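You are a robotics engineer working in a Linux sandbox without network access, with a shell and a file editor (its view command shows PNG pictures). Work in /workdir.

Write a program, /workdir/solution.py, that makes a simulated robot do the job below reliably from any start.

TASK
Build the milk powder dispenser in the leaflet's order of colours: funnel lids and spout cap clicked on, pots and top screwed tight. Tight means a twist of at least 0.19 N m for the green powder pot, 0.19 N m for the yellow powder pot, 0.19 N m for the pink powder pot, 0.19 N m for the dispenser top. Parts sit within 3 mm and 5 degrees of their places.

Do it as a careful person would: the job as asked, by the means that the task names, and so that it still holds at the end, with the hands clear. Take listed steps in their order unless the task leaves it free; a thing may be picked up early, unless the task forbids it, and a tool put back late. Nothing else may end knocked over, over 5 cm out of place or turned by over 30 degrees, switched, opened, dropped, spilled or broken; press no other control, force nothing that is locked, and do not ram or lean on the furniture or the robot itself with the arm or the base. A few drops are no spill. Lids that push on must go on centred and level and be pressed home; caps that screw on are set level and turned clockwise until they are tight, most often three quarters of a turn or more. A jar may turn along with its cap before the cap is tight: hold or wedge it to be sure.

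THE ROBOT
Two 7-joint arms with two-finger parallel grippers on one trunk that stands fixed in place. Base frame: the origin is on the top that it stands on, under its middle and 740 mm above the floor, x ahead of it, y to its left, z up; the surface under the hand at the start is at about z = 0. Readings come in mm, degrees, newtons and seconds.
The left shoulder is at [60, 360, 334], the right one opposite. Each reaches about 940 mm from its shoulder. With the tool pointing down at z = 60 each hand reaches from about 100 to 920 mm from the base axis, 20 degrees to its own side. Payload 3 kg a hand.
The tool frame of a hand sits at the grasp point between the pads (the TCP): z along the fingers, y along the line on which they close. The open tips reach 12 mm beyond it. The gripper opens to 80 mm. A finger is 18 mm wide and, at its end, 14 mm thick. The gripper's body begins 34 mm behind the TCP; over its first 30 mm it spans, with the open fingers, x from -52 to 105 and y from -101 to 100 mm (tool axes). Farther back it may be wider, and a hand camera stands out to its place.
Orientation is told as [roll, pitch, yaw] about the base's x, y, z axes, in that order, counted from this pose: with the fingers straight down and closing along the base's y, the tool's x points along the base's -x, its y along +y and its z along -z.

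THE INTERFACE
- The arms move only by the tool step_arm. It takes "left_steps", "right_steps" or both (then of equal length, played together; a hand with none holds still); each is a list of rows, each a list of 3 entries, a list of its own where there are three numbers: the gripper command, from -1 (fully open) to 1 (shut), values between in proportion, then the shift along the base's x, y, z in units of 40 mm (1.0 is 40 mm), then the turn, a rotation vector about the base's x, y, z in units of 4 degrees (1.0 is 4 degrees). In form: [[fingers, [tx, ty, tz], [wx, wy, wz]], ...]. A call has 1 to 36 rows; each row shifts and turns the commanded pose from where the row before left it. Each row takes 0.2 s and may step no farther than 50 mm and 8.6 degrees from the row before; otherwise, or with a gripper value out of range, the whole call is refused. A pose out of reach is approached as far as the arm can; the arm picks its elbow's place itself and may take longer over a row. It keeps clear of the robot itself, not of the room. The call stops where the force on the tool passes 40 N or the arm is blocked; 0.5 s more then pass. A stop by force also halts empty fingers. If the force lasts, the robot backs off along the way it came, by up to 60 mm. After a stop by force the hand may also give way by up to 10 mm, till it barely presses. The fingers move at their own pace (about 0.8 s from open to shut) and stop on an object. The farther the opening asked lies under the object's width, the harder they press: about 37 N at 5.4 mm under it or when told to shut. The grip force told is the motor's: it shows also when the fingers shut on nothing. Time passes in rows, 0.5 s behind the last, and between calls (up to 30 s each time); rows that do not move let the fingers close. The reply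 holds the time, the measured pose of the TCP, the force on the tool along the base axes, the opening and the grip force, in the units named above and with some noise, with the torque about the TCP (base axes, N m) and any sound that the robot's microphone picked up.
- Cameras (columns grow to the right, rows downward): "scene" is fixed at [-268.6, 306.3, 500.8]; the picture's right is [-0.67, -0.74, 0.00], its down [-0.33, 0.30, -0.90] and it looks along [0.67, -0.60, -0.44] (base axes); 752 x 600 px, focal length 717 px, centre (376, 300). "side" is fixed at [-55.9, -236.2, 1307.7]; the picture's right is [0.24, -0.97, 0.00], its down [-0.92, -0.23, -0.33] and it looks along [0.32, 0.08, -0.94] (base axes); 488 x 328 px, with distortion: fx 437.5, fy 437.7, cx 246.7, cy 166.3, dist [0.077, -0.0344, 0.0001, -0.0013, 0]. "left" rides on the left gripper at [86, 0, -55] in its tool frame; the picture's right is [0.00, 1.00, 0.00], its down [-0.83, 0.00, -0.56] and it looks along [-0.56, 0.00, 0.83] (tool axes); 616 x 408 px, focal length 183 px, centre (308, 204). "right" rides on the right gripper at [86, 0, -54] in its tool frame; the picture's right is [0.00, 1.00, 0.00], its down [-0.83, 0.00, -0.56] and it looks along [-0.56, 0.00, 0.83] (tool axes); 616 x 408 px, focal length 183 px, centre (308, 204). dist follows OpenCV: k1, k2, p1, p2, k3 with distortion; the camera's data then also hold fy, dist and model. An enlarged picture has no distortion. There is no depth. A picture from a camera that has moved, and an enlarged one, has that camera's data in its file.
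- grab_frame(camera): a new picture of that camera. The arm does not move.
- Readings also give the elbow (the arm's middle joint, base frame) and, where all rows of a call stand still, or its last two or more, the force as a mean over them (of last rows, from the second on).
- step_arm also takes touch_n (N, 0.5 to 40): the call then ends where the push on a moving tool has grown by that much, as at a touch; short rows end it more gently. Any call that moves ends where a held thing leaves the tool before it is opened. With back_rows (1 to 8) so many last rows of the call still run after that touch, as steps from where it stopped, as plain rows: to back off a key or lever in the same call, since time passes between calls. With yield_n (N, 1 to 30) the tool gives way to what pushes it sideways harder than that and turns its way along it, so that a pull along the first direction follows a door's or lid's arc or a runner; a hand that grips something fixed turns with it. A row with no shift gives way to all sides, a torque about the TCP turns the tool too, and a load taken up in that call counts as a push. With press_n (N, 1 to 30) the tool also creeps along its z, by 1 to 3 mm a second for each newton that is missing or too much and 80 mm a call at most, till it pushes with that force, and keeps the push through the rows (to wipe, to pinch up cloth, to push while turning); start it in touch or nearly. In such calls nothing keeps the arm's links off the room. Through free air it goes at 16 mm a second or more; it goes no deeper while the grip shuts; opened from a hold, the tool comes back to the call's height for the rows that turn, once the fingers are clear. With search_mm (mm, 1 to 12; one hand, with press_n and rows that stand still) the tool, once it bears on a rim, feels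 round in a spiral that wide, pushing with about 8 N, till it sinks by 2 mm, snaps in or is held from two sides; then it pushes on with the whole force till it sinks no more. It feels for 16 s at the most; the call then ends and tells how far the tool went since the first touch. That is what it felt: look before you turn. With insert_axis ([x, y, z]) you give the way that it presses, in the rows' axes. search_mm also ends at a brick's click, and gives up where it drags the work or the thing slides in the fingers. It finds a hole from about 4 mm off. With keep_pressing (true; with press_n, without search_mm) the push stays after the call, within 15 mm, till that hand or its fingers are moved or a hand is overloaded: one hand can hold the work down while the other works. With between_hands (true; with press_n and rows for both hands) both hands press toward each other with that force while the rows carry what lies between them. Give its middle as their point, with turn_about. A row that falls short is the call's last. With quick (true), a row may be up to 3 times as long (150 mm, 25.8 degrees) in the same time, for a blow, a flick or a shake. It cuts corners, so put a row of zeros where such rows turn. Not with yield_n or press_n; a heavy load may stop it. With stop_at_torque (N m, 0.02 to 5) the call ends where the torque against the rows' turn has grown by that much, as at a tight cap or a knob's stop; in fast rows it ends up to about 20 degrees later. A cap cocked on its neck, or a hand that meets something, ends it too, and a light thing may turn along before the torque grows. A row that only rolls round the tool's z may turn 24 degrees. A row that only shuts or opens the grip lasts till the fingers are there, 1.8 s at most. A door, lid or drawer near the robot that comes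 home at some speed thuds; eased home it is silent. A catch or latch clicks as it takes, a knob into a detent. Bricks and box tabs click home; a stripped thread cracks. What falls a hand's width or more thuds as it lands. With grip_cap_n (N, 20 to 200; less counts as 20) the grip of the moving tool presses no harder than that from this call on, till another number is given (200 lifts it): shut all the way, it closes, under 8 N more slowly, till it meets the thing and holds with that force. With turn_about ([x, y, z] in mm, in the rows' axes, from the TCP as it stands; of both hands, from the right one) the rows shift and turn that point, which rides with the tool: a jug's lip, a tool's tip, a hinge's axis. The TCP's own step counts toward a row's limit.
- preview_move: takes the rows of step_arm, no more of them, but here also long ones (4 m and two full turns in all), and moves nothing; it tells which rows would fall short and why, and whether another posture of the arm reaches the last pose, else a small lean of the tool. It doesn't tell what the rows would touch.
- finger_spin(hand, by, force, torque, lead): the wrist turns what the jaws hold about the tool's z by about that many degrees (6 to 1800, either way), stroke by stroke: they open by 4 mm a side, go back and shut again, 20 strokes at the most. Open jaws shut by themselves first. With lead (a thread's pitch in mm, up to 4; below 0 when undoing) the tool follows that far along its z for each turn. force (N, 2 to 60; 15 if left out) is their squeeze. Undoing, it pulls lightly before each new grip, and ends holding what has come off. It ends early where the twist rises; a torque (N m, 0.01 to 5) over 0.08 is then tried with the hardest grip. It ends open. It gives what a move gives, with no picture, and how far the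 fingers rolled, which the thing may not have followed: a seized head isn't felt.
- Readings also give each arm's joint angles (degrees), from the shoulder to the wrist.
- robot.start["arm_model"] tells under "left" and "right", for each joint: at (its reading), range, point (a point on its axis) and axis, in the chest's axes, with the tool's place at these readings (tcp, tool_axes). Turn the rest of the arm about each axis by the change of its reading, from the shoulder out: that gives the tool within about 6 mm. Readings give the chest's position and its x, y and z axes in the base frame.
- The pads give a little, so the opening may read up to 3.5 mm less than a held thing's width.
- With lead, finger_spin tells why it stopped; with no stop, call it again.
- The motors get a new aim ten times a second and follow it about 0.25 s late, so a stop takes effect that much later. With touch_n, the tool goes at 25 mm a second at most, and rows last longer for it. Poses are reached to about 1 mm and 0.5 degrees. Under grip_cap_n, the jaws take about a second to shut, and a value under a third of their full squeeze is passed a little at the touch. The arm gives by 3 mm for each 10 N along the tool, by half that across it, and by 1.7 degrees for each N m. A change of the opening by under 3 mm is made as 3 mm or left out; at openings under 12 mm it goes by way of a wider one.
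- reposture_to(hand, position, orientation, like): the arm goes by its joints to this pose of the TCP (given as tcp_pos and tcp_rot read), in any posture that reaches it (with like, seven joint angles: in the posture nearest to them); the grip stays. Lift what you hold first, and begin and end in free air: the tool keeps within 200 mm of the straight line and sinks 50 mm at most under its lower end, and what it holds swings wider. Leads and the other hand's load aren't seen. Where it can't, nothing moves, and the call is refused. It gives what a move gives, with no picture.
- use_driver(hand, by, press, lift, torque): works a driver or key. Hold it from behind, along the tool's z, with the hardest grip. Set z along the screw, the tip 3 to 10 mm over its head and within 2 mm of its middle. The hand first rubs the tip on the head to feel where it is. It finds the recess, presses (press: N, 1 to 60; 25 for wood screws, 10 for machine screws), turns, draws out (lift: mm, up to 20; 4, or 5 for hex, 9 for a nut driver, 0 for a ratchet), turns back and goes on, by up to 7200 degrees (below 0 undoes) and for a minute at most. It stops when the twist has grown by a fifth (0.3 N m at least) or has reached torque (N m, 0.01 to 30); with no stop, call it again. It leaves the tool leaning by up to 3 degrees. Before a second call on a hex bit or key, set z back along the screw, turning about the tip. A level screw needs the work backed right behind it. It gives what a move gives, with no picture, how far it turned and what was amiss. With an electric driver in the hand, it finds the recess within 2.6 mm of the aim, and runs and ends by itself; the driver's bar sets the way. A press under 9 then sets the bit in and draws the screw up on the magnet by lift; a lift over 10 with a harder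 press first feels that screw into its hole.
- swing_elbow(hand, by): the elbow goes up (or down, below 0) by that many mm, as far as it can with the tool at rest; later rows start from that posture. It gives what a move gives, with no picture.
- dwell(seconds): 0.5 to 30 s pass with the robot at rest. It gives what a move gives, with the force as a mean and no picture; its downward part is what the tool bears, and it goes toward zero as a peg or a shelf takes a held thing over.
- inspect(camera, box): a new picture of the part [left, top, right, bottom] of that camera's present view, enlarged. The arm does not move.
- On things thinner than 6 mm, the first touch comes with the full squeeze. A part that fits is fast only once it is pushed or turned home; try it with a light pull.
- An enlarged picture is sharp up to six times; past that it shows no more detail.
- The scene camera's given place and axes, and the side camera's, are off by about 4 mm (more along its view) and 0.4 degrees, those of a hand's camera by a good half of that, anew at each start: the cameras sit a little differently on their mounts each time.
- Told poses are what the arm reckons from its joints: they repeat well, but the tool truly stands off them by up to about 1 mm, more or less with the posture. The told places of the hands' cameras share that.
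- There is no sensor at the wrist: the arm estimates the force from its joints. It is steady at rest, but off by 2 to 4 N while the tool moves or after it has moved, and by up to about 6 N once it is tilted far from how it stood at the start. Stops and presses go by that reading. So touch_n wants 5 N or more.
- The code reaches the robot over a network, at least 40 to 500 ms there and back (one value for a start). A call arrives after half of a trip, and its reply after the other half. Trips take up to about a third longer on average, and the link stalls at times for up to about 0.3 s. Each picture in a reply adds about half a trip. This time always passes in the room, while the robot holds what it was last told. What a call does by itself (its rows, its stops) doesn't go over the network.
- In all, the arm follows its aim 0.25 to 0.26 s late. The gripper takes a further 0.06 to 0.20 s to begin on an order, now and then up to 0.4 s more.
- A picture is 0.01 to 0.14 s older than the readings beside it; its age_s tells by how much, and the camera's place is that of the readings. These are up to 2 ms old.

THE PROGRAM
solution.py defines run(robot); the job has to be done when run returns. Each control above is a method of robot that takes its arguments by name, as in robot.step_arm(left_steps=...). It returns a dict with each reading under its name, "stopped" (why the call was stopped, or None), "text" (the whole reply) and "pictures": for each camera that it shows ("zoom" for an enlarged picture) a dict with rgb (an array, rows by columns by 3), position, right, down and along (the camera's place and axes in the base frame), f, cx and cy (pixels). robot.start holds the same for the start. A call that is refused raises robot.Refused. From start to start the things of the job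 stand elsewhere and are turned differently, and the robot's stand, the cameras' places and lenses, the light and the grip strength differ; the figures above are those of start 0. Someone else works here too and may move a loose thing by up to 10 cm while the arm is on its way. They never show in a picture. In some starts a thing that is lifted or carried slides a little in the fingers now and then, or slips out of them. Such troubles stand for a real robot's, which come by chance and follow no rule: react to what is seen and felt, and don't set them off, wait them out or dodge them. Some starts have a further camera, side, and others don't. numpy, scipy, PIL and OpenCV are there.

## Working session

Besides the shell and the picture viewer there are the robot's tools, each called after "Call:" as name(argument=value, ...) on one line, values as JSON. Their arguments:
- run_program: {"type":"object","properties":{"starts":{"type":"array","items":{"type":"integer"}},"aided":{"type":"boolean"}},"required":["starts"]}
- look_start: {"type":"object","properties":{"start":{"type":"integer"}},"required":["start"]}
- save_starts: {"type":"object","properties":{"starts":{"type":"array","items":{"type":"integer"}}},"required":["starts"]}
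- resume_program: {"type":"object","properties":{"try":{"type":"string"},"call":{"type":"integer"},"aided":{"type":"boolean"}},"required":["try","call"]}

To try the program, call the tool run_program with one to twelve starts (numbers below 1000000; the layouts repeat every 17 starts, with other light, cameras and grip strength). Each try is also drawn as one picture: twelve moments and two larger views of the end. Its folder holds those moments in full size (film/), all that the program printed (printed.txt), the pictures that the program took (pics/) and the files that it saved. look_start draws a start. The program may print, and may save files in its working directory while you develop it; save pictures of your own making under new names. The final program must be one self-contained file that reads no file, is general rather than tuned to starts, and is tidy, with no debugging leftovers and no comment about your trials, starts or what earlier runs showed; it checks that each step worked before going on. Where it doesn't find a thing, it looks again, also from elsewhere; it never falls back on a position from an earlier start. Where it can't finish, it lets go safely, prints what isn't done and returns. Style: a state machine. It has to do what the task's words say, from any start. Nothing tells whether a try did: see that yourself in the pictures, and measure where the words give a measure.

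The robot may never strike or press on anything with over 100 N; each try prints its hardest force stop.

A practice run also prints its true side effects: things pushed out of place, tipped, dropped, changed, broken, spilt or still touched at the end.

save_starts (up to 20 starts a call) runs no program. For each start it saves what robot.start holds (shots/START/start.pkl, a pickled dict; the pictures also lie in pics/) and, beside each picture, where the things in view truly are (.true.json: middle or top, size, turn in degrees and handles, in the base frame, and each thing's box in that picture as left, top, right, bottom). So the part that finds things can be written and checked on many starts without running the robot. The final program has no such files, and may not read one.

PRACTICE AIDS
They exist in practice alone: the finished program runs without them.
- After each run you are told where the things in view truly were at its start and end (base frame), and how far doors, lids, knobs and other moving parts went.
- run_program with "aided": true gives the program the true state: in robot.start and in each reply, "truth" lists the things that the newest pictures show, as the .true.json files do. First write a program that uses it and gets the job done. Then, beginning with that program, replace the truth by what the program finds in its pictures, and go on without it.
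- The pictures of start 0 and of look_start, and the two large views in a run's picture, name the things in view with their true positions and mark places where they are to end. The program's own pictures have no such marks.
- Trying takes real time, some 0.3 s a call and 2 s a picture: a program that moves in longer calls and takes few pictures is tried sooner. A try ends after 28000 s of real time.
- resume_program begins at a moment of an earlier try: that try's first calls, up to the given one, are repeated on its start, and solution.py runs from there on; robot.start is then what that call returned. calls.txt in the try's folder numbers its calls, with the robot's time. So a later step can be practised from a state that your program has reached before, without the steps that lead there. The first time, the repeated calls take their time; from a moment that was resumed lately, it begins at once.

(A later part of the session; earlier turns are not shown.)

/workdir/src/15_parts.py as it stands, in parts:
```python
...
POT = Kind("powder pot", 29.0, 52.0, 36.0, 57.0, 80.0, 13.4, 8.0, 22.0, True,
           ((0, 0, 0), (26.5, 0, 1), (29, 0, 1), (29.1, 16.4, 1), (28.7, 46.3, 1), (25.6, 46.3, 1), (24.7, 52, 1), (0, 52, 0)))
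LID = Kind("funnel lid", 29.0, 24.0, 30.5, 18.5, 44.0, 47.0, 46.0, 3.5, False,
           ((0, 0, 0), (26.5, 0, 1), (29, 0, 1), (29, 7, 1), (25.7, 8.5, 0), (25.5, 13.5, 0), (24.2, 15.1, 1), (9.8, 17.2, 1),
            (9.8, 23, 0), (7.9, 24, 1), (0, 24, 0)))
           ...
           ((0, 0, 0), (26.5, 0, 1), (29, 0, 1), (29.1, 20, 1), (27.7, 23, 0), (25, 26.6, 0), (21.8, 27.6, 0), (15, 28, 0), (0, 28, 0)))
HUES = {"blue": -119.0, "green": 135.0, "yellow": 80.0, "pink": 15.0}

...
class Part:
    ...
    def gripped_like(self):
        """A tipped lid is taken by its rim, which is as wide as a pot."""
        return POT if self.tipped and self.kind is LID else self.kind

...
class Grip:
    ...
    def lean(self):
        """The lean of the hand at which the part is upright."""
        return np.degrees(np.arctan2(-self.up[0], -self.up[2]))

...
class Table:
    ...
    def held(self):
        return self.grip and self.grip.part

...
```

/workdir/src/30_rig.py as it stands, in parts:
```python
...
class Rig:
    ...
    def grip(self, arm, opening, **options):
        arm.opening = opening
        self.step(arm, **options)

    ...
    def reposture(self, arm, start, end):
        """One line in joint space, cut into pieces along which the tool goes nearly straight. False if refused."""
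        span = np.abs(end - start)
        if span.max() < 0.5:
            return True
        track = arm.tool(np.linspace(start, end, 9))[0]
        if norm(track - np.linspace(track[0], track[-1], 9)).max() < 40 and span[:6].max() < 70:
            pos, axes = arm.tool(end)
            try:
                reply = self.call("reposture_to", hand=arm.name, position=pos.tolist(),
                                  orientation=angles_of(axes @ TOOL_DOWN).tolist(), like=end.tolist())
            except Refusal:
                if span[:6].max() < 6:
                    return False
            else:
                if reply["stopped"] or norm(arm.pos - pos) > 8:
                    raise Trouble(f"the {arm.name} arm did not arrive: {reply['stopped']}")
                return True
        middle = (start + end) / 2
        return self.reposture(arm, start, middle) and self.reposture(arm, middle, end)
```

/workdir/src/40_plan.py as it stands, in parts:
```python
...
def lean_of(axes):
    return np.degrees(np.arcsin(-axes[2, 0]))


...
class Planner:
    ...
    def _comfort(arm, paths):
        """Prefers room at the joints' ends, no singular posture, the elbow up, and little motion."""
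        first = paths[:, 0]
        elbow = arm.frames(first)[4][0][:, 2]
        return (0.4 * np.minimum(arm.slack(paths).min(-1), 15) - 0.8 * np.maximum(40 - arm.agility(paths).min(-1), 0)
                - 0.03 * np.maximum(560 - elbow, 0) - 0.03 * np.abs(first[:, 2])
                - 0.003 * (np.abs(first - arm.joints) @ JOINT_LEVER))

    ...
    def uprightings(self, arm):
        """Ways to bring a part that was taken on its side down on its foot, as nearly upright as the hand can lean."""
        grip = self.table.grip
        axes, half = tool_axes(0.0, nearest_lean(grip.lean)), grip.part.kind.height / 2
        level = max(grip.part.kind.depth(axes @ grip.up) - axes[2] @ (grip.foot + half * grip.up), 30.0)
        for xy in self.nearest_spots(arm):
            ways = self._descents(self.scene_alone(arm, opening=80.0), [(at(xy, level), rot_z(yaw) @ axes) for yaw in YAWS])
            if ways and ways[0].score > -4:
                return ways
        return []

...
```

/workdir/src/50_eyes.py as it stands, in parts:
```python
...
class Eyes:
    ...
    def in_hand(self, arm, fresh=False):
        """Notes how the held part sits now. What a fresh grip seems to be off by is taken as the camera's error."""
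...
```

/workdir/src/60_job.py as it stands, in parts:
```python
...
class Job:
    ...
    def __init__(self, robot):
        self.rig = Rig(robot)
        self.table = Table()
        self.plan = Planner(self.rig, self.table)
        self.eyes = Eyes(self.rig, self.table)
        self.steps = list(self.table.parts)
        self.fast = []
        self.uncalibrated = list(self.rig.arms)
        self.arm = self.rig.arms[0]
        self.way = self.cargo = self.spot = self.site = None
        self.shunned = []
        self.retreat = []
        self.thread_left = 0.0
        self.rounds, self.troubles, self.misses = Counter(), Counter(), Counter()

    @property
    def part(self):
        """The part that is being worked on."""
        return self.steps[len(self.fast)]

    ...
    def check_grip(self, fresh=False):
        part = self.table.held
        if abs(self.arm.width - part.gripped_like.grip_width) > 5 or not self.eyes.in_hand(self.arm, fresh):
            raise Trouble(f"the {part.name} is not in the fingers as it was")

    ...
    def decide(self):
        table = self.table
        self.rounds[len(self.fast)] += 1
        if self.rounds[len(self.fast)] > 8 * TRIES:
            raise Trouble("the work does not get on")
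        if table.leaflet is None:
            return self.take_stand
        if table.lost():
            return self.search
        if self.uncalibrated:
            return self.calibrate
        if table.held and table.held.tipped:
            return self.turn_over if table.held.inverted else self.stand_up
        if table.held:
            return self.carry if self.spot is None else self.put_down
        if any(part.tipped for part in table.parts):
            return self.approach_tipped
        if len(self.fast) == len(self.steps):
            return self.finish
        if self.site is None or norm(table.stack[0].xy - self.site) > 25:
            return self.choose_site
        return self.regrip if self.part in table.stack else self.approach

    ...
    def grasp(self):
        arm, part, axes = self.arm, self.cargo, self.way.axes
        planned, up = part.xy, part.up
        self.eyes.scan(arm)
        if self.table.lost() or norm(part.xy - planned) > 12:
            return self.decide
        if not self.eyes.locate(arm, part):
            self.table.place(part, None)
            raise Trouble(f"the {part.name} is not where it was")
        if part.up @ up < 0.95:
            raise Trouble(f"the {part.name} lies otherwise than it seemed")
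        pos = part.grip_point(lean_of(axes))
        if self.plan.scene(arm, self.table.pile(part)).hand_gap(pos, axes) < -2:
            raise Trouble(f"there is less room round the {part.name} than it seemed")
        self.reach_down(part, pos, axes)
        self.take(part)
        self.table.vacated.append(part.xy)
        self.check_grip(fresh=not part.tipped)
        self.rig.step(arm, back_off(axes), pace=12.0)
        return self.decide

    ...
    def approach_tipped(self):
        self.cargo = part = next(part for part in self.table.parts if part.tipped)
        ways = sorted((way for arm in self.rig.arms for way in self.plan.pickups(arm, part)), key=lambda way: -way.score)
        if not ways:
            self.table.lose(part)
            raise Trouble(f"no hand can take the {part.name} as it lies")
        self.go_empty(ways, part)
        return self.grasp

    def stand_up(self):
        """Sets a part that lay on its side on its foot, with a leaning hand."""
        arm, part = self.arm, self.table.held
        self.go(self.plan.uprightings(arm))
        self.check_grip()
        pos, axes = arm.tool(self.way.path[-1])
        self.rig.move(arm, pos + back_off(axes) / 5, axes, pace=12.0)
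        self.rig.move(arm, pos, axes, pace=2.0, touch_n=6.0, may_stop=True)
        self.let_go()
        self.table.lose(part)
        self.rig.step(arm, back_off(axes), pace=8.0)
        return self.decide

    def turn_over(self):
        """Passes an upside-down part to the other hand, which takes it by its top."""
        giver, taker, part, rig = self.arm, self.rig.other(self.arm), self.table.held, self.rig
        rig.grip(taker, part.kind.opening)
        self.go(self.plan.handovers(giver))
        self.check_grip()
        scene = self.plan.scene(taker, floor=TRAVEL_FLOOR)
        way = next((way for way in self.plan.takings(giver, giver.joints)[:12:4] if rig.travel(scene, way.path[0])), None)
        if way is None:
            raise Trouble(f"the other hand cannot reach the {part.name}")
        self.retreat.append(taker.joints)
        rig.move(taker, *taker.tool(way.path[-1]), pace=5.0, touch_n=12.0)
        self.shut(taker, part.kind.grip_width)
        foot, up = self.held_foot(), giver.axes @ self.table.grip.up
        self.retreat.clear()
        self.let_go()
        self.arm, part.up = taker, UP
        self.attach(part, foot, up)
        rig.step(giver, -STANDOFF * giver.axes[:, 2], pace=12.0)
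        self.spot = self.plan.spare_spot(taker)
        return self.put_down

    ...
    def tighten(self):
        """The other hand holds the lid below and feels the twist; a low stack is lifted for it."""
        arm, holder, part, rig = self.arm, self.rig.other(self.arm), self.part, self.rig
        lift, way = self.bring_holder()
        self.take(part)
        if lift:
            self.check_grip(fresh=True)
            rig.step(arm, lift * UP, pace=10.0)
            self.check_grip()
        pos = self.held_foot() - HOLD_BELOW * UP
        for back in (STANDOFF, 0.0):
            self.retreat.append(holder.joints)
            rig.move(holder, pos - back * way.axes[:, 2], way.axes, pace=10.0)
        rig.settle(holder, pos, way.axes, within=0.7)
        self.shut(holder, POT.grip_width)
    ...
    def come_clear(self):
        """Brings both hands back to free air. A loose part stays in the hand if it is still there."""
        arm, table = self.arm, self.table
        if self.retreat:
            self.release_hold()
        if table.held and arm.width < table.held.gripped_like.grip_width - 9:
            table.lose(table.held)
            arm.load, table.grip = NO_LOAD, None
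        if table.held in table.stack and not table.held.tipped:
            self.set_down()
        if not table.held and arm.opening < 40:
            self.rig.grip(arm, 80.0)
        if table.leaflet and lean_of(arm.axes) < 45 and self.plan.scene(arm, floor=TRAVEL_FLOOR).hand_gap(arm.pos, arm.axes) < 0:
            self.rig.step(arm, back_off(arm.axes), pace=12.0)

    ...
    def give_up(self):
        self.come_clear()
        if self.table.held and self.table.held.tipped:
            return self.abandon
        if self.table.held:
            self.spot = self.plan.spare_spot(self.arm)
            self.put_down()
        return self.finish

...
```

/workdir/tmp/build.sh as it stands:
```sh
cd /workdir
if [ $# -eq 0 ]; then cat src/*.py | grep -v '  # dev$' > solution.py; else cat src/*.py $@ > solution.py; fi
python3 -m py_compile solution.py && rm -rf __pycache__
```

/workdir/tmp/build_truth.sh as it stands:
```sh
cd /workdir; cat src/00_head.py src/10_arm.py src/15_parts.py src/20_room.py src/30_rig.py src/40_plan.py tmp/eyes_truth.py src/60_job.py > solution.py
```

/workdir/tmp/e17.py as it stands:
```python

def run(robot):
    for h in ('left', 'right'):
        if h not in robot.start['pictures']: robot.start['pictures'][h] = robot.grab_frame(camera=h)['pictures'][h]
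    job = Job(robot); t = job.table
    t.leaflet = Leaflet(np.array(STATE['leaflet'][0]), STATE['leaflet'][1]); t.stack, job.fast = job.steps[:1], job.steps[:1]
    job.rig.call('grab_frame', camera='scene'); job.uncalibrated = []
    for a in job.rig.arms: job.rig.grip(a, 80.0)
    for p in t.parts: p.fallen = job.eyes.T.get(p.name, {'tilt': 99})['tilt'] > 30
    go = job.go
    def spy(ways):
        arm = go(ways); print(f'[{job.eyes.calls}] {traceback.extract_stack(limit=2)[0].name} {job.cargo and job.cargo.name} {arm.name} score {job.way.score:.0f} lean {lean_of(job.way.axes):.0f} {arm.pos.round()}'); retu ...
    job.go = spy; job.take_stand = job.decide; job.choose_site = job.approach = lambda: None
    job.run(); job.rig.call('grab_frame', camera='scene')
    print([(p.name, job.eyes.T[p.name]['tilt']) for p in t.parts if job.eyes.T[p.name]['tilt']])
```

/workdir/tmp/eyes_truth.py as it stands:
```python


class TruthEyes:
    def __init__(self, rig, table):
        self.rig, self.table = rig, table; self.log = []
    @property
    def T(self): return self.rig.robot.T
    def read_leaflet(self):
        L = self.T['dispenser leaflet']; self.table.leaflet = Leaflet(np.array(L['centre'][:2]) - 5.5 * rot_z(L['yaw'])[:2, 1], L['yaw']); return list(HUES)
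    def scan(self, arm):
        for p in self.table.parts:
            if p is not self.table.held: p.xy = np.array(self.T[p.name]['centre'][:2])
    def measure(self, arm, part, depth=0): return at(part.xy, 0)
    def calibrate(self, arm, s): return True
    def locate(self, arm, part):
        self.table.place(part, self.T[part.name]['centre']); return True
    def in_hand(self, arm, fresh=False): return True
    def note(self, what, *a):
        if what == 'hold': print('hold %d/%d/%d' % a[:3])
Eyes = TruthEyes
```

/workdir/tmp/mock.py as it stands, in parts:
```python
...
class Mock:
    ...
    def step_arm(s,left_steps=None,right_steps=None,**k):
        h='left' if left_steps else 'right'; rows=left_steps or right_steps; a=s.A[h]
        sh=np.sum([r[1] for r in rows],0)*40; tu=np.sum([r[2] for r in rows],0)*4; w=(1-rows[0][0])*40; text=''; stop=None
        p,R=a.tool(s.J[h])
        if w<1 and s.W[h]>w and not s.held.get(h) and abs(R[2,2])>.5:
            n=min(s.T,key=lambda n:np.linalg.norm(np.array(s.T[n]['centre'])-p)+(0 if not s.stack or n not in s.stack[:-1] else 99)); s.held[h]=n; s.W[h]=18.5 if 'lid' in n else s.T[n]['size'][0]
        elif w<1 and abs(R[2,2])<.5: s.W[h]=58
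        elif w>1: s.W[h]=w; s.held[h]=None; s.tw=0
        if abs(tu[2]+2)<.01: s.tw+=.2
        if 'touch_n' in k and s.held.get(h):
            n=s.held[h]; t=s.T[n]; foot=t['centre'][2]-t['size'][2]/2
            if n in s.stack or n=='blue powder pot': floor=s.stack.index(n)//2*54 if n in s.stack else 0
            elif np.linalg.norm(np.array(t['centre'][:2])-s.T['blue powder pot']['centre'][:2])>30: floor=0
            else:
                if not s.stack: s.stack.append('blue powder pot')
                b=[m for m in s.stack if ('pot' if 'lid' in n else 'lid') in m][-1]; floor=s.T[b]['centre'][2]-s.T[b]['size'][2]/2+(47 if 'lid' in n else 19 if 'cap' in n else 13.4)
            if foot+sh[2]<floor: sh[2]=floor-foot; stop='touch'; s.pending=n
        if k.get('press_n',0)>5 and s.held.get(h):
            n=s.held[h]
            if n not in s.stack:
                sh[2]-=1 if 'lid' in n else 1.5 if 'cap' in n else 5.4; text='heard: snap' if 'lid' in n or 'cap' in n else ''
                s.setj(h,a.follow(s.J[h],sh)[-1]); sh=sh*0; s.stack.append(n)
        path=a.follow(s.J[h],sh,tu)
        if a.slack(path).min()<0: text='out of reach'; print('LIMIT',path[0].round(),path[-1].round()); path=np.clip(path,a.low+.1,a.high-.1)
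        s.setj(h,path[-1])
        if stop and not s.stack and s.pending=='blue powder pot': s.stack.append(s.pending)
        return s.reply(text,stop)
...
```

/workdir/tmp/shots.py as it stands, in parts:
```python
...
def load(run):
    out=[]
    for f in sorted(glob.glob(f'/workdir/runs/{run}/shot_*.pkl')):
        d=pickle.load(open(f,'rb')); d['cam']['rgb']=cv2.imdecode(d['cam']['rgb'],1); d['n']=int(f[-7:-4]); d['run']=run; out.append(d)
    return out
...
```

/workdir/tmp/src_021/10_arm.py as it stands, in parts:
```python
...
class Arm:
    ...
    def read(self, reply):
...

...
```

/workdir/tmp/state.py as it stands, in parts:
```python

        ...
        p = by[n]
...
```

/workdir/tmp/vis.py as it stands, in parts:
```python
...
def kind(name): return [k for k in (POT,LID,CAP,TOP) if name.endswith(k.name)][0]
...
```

View /workdir/tmp/m.png

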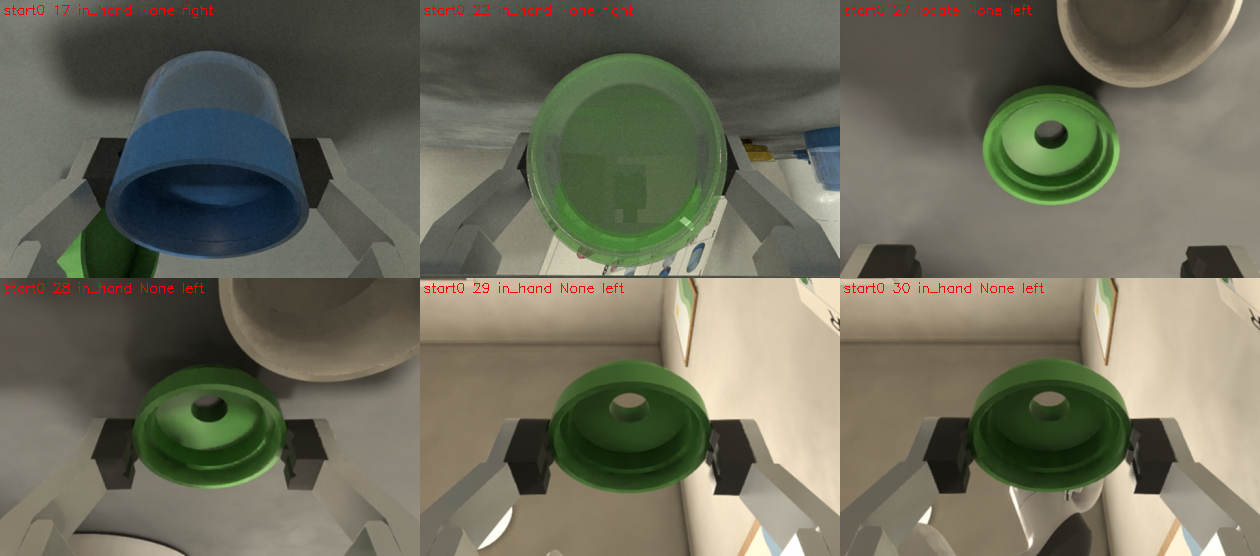

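```bash
cd /workdir; python3 - <<'EOF'
import sys; sys.path.insert(0,'tmp'); from sub import sub
f='15_parts.py'
sub(f,'''HUES = {''','''LID_RIM = replace(LID, grip_width=54.0, opening=80.0)
HUES = {''')
sub(f,'''        """A tipped lid is taken by its rim, which is as wide as a pot."""
        return POT if''','''        """A tipped lid is taken by its rim, not by its spout."""
        return LID_RIM if''')
sub('40_plan.py',"return np.degrees(np.arcsin(-axes[2, 0]))","return np.degrees(np.arctan2(-axes[2, 0], -axes[2, 2]))")
f='60_job.py'
sub(f,"> 5 or not self.eyes.in_hand(self.arm, fresh):","> 5 or not (part.tipped or self.eyes.in_hand(self.arm, fresh)):")
sub(f,"self.check_grip(fresh=not part.tipped)","self.check_grip(fresh=True)")
sub(f,"lean_of(arm.axes) < 45 and","arm.axes[2, 2] < -0.4 and")
sub(f,"return self.turn_over if table.held.inverted else self.stand_up","return self.turn_over if table.held.inverted and not self.offered else self.stand_up")
sub(f,"        self.cargo = part = next(part for part in self.table.parts if part.tipped)\n","        self.cargo = part = next(part for part in self.table.parts if part.tipped)\n        self.offered = False\n")
sub(f,"        rig.grip(taker, part.kind.opening)\n","        self.offered = True\n        rig.grip(taker, part.kind.opening)\n")
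sub(f,"        self.thread_left = 0.0\n","        self.thread_left = 0.0\n        self.offered = False\n")
sub(f,'''        """Sets a part that lay on its side on its foot, with a leaning hand."""''','''        """Sets a tipped part down with a leaning hand; one that lay on its side comes onto its foot."""''')
sub(f,'''            return self.abandon
        if self.table.held:
''','''            self.stand_up()
        elif self.table.held:
''')
sub('40_plan.py','''"""Ways to bring a part that was taken on its side down on its foot, as nearly upright as the hand can lean."""''','''"""Ways to bring a tipped part down to the table, as nearly upright as the hand can lean."""''')
EOF
sh tmp/build.sh tmp/dev.py tmp/state.py tmp/e17.py
```

```text
(no output)
```

Call:
resume_program(try="025_start0", call=267, aided=true)

```text
start 0: the program ran to its end; ended at 957 s after 271 calls; force stops 0; side effects: none; picture: runs/027_start0/film.png
truly, at the start (base frame, mm): blue powder pot middle [484.0, -239.0, 26.0], turned 4.0 degrees; blue funnel lid middle [213.0, 66.0, 12.0], turned -110.0 degrees; green powder pot middle [513.0, -356.0, 26.0], turned 35.0 degrees; green funnel lid middle [256.0, -172.0, 12.0], turned 108.0 degrees; yellow powder pot middle [170.0, -89.0, 26.0], turned -77.0 degrees; yellow funnel lid middle [423.0, -136.0, 12.0], turned 23.0 degrees; pink powder pot middle [336.0, -23.0, 26.0], turned -119.0 degrees; pink funnel lid middle [370.0, -408.0, 12.0], turned -148.0 degrees; spout cap middle [278.0, -360.0, 6.0], turned 124.0 degrees; dispenser top middle [312.0, -276.0, 14.0], turned 163.0 degrees; dispenser leaflet middle [505.0, 90.0, 133.0], turned -49.0 degrees
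truly, at the end (base frame, mm): blue powder pot middle [320.0, -160.0, 26.0], turned 166.0 degrees; blue funnel lid middle [213.0, 66.0, 12.0], turned -110.0 degrees; green powder pot middle [474.0, -311.0, 26.0], turned -58.0 degrees; green funnel lid middle [339.0, -21.0, 12.0], turned 166.0 degrees; yellow powder pot middle [169.0, -88.0, 26.0], turned -77.0 degrees; yellow funnel lid middle [382.0, -102.0, 12.0], turned 42.0 degrees; pink powder pot middle [262.0, -95.0, 26.0], turned -27.0 degrees; pink funnel lid middle [373.0, -409.0, 12.0], turned -148.0 degrees; spout cap middle [440.0, -142.0, 6.0], turned 96.0 degrees; dispenser top middle [402.0, -200.0, 14.0], turned -21.0 degrees; dispenser leaflet middle [505.0, 90.0, 133.0], turned -49.0 degrees
turn_over: the left fingers shut to 0.0 mm, not 18.5
Not done: blue funnel lid, green powder pot, green funnel lid, yellow powder pot, yellow funnel lid, pink powder pot, pink funnel lid, spout cap, dispenser top
```

```bash
cd /workdir; grep -v "cand #" runs/027_start0/log.txt | cut -c1-170 | tail -n +15
```

```text
   TRUTH MOVED green powder pot [480.0, -311.0, 36.0] [474.0, -311.0, 26.0] 0
[83] search green powder pot right score 19 lean -0 [ 400. -330.  480.]
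  scan #21 right grepot [ 1. -0.]
[87] go_empty green funnel lid left score 20 lean -0 [ 258. -276.   88.]
  scan #23 left pinlid [-1. -0.]
  lies green funnel lid [ 0. -0. -1.] 0.7 [-0.29 -0.39] 180
[98] turn_over green funnel lid left score 7 lean 90 [400.  -0. 200.]
[114] put_down green funnel lid right score 19 lean -0 [340. -20.  90.]
  in_hand #25 green funnel lid [ 1.71 -0.69  3.21  0.69] q 0.56  true [-0.15  0.84  0.39] 0 w 18.1
[121] go_empty yellow funnel lid right score 23 lean -0 [391. -93.  88.]
  scan #26 right
  lies yellow funnel lid [ 0. -0. -1.] 0.7 [3.63 1.31] 180
[132] turn_over yellow funnel lid right score 10 lean 45 [ 300. -130.  200.]
turn_over: the left fingers shut to 0.0 mm, not 18.5
[146] stand_up yellow funnel lid right score 10 lean 30 [ 415. -100.   90.]
   TRUTH MOVED yellow funnel lid [374.0, -100.0, 17.0] [365.0, -100.0, 12.0] 177
[152] search yellow funnel lid right score 17 lean -0 [ 400. -330.  480.]
  scan #28 right yellid [1. 1.]
[156] go_empty yellow funnel lid right score 17 lean -15 [374. -85.  89.]
  scan #30 right
  lies yellow funnel lid [ 0. -0. -1.] 0.72 [2.79 1.96] 180
[168] turn_over yellow funnel lid right score 17 lean -72 [ 401. -130.  200.]
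[182] put_down yellow funnel lid left score 19 lean -0 [ 380. -100.   90.]
  in_hand #32 yellow funnel lid [ 0.75  1.91 -0.23 -0.59] q 0.61  true [-0.34  1.97  0.42] 1 w 18.4
[189] go_empty pink powder pot left score -2 lean -0 [ 234. -115.   97.]
  scan #33 left yelpot [ 0. -0.]
  lies pink powder pot [-0.27  0.96  0.  ] 0.61 [-0.39 -0.17] 90
[200] stand_up pink powder pot left score 4 lean -60 [287.   0.  97.]
   TRUTH MOVED pink powder pot [258.0, -109.0, 37.0] [262.0, -95.0, 26.0] 0
[206] search pink powder pot right score 19 lean -0 [ 400. -330.  480.]
  scan #35 right pinpot [0. 1.]
[211] go_empty spout cap right score 13 lean -15 [ 327. -449.   77.]
  scan #37 right
  lies spout cap [ 0. -0. -1.] 0.68 [ 3.49 -2.55] 180
[222] turn_over spout cap right score 18 lean -72 [ 400. -129.  200.]
[233] put_down spout cap left score 18 lean -0 [ 440. -140.   75.]
  in_hand #39 spout cap [-0.39 -0.97  0.32  0.83] q 0.49  true [ 0.33 -0.19 -0.27] 0 w 26.0
[242] go_empty dispenser top left score 22 lean -0 [ 325. -253.   88.]
  scan #40 left
  lies dispenser top [ 0. -0. -1.] 0.7 [ 0.   -0.56] 180
[253] turn_over dispenser top left score 7 lean -90 [400.   0. 200.]
[263] put_down dispenser top right score 13 lean 0 [ 400. -200.   84.]
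  in_hand #42 dispenser top [ 3.5  -1.15  1.54 -0.87] q 0.52  true [ 2.29  0.11 -0.43] 0 w 57.0
Not done: blue funnel lid, green powder pot, green funnel lid, yellow powder pot, yellow funnel lid, pink powder pot, pink funnel lid, spout cap, dispenser top
[]
```

```bash
cd /workdir; export OPENBLAS_NUM_THREADS=1; (timeout 560 python3 tmp/carry.py 0 2 3 14 > /tmp/a.txt &  timeout 560 python3 tmp/carry.py 1 5 7 9 > /tmp/b.txt; wait); cat /tmp/a.txt /tmp/b.txt; sh tmp/build.sh tmp/dev.py; cat tmp/stats.py
```

```text
0 35s 10 0/+0/4 4/+0/44 23/+0/151 11/+0/126 0/+1/3 39/+0/483 19/+0/127 22/+0/163 []
2 50s 10 2/+0/161 0/+0/0 1/+0/78 0/+0/6 18/+0/169 9/+0/54 3/+0/45 9/+0/58 12/+0/9 9/+0/166 []
3 53s 10 21/+70/654 0/+0/0 0/+0/0 5/+6/408 2/+0/45 50/+3/419 2/+0/92 19/+1/135 0/+0/0 0/+0/0 []
14 70s 1 1/+0/24 71/+134/626 2/+0/37 0/+0/0 ['put_down: the blue funnel lid is not in the finger', 'put_down: the blue funnel lid is not in the finger', 'put_down: the blue funnel lid is not in the finger', 'put_down: the blue funnel lid is not in the finger']
1 53s 10 6/+0/28 0/+0/6 0/+0/2 0/+0/0 31/+0/265 3/+0/37 2/+0/99 8/+2/524 0/+0/18 26/+0/125 0/+0/0 []
5 61s 10 2/+0/68 5/+0/67 0/+0/3 13/+58/329 3/+0/108 23/+36/262 0/+0/0 6/+33/321 0/+1/3 3/+0/123 5/+4/160 []
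7 53s 1 2/+0/138 98/+218/892 5/+0/20 ['put_down: the blue funnel lid is not in the finger', 'put_down: the blue funnel lid is not in the finger', 'put_down: the blue funnel lid is not in the finger', 'put_down: the blue funnel lid is not in the finger']
9 66s 10 0/+0/1 0/+0/1 1/+0/22 0/+0/1 0/+0/1 8/+0/114 19/+0/190 5/+0/95 19/+0/85 35/+0/336 []
import re,glob,sys,numpy as np
np.set_printoptions(precision=2,suppress=True,linewidth=200)
num=lambda s:[float(x) for x in re.findall(r'-?\d+\.?\d*',s)]
M={};H={};L={};S={};P={};TW=[];C=[]
for f in sorted(sum((glob.glob(f'/workdir/runs/{r}_*/log.txt') for r in sys.argv[1:]),[])):
    cal=0; tw=[]; ns=0
    for l in open(f):
        k=[x for x in('pot','lid','cap','top') if re.search(r'\b'+x+r'\b',l)]; k=k[0] if k else ''
        if l.startswith('  calibrate'): cal+=1
        elif l.startswith('  measure') and cal>=2 and 'no truth' not in l: M.setdefault(k,[]).append(num(l.split('err')[1])[:4])
        elif l.startswith('  in_hand') and 'true None' not in l: H.setdefault(k+('F' if 'fresh' in l else ''),[]).append(num(l[l.index('['):])[:9])
        elif l.startswith('  landed'): L.setdefault(k,[]).append(num(l)[0]); ns=0
        elif l.startswith('  pressed'): P.setdefault(k,[]).append(num(l)[0])
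        elif l.startswith('  stroke'): S.setdefault(ns,[]).append(num(l)[0]); ns+=1
        elif l.startswith('      twist'): tw.append(num(l)[0])
        elif l.startswith('  twisted'): TW.append(tw); tw=[]
pc=lambda r:np.percentile(r,[0,5,50,95,100],axis=0).T
for k,r in M.items(): print('measure',k,len(r),'x y z q',*pc(r))
for k,r in H.items(): print('in_hand',k,len(r),'x z tilt q',*pc(np.array(r)[:,[0,2,3,4]]))
for n,D in(('landed',L),('pressed',P),('stroke',S)):
    for k,r in D.items(): print(n,k,len(r),pc(r))
print('twist final',pc([t[-1] for t in TW if t]),'steps',pc([len(t) for t in TW]))
```

```bash
cd /workdir; python3 - <<'EOF'
import sys; sys.path.insert(0,'tmp'); from sub import sub
sub('40_plan.py',"- 0.003 * (np.abs(first","- (0.006 if len(arm.load) else 0.003) * (np.abs(first")
sub('40_plan.py','''the elbow up, and little motion."""''','''the elbow up, and little motion, most of all with a load."""''')
sub('30_rig.py',"< 40 and span[:6].max() < 70:","< 40 and span[:6].max() < (22 if len(arm.load) else 70):")
sub('30_rig.py','''        """One line in joint space, cut into pieces along which the tool goes nearly straight. False if refused."""''','''        """One line in joint space, in pieces that keep the tool's track straight and a load slow. False if refused."""''')
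s=open('tmp/mock.py').read().replace("elif w<1 and abs(R[2,2])<.5:","elif w<1 and abs(R[2,2])<.5 and not s.held.get(h):"); open('tmp/mock.py','w').write(s)
EOF
export OPENBLAS_NUM_THREADS=1; (timeout 570 python3 tmp/carry.py 0 2 3 14 4 6 8 10 12 > /tmp/a.txt &  timeout 570 python3 tmp/carry.py 1 5 7 9 11 13 15 16 > /tmp/b.txt; wait); cat /tmp/a.txt /tmp/b.txt
```

```text
0 40s 10 0/+0/4 4/+0/75 4/+0/142 24/+0/143 0/+1/3 39/+0/483 2/+0/49 37/+0/337 []
2 54s 10 3/+0/0 0/+0/0 4/+0/188 0/+0/6 0/+0/0 8/+0/1 2/+0/32 16/+0/193 3/+0/182 13/+0/112 []
3 51s 10 26/+0/442 0/+0/0 0/+0/0 4/+0/103 2/+0/45 89/+312/1135 23/+0/160 7/+0/119 0/+0/0 0/+1/2 []
14 90s 10 2/+0/37 150/+201/635 0/+0/6 0/+0/1 5/+0/107 0/+3/8 0/+0/0 3/+0/153 1/+0/20 21/+0/322 13/+0/278 []
4 40s 10 4/+0/0 0/+0/2 1/+0/24 0/+0/0 0/+0/0 11/+5/228 23/+0/191 0/+0/1 8/+0/234 3/+0/83 []
6 81s 10 1/+0/80 0/+0/4 1/+0/479 0/+0/5 0/+0/0 8/+1/269 14/+0/146 0/+0/0 4/+0/98 34/+9/227 []
8 56s 10 0/+0/0 10/+0/34 0/+0/0 0/+0/0 0/+0/0 22/+0/504 0/+0/0 3/+0/219 2/+0/82 0/+0/0 11/+0/88 []
10 102s 10 0/+0/0 0/+0/2 0/+0/4 0/+1/2 0/+10/21 5/+0/630 4/+0/102 12/+0/140 0/+0/0 []
1 60s 10 1/+0/0 0/+0/0 0/+0/2 13/+14/238 11/+0/332 2/+0/35 7/+0/108 18/+0/673 0/+0/23 0/+0/0 0/+0/0 []
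5 60s 10 0/+0/0 14/+0/137 0/+0/3 13/+58/329 13/+0/74 23/+36/262 0/+0/0 0/+8/17 0/+0/0 16/+0/125 15/+4/144 []
7 94s 10 1/+0/108 45/+1/460 0/+0/167 7/+0/85 0/+0/0 11/+33/137 15/+0/157 0/+1/2 23/+0/204 13/+0/424 19/+0/164 []
9 59s 10 0/+0/1 0/+0/1 1/+0/22 0/+0/1 0/+0/1 7/+0/107 0/+0/0 5/+0/100 28/+0/138 11/+97/489 []
11 55s 10 4/+0/109 3/+0/471 0/+0/1 33/+0/158 1/+0/23 1/+0/56 3/+0/60 0/+2/5 4/+0/180 7/+0/230 0/+0/1 []
13 100s 10 0/+0/37 1/+0/24 5/+0/123 0/+0/0 4/+0/85 4/+0/124 0/+3/7 18/+0/84 5/+0/55 0/+0/0 16/+0/131 94/+358/2757 ['tighten: the other hand cannot reach the lid']
15 68s 10 3/+0/87 0/+0/0 25/+0/435 0/+0/0 0/+0/12 3/+0/115 10/+0/162 0/+2/5 17/+2/266 35/+9/560 []
16 55s 10 3/+0/104 29/+0/268 0/+0/0 0/+0/1 0/+0/0 0/+0/3 0/+0/1 2/+0/183 0/+0/3 4/+0/69 []
```

```bash
cd /workdir; sh tmp/build.sh tmp/dev.py
```

```text
(no output)
```

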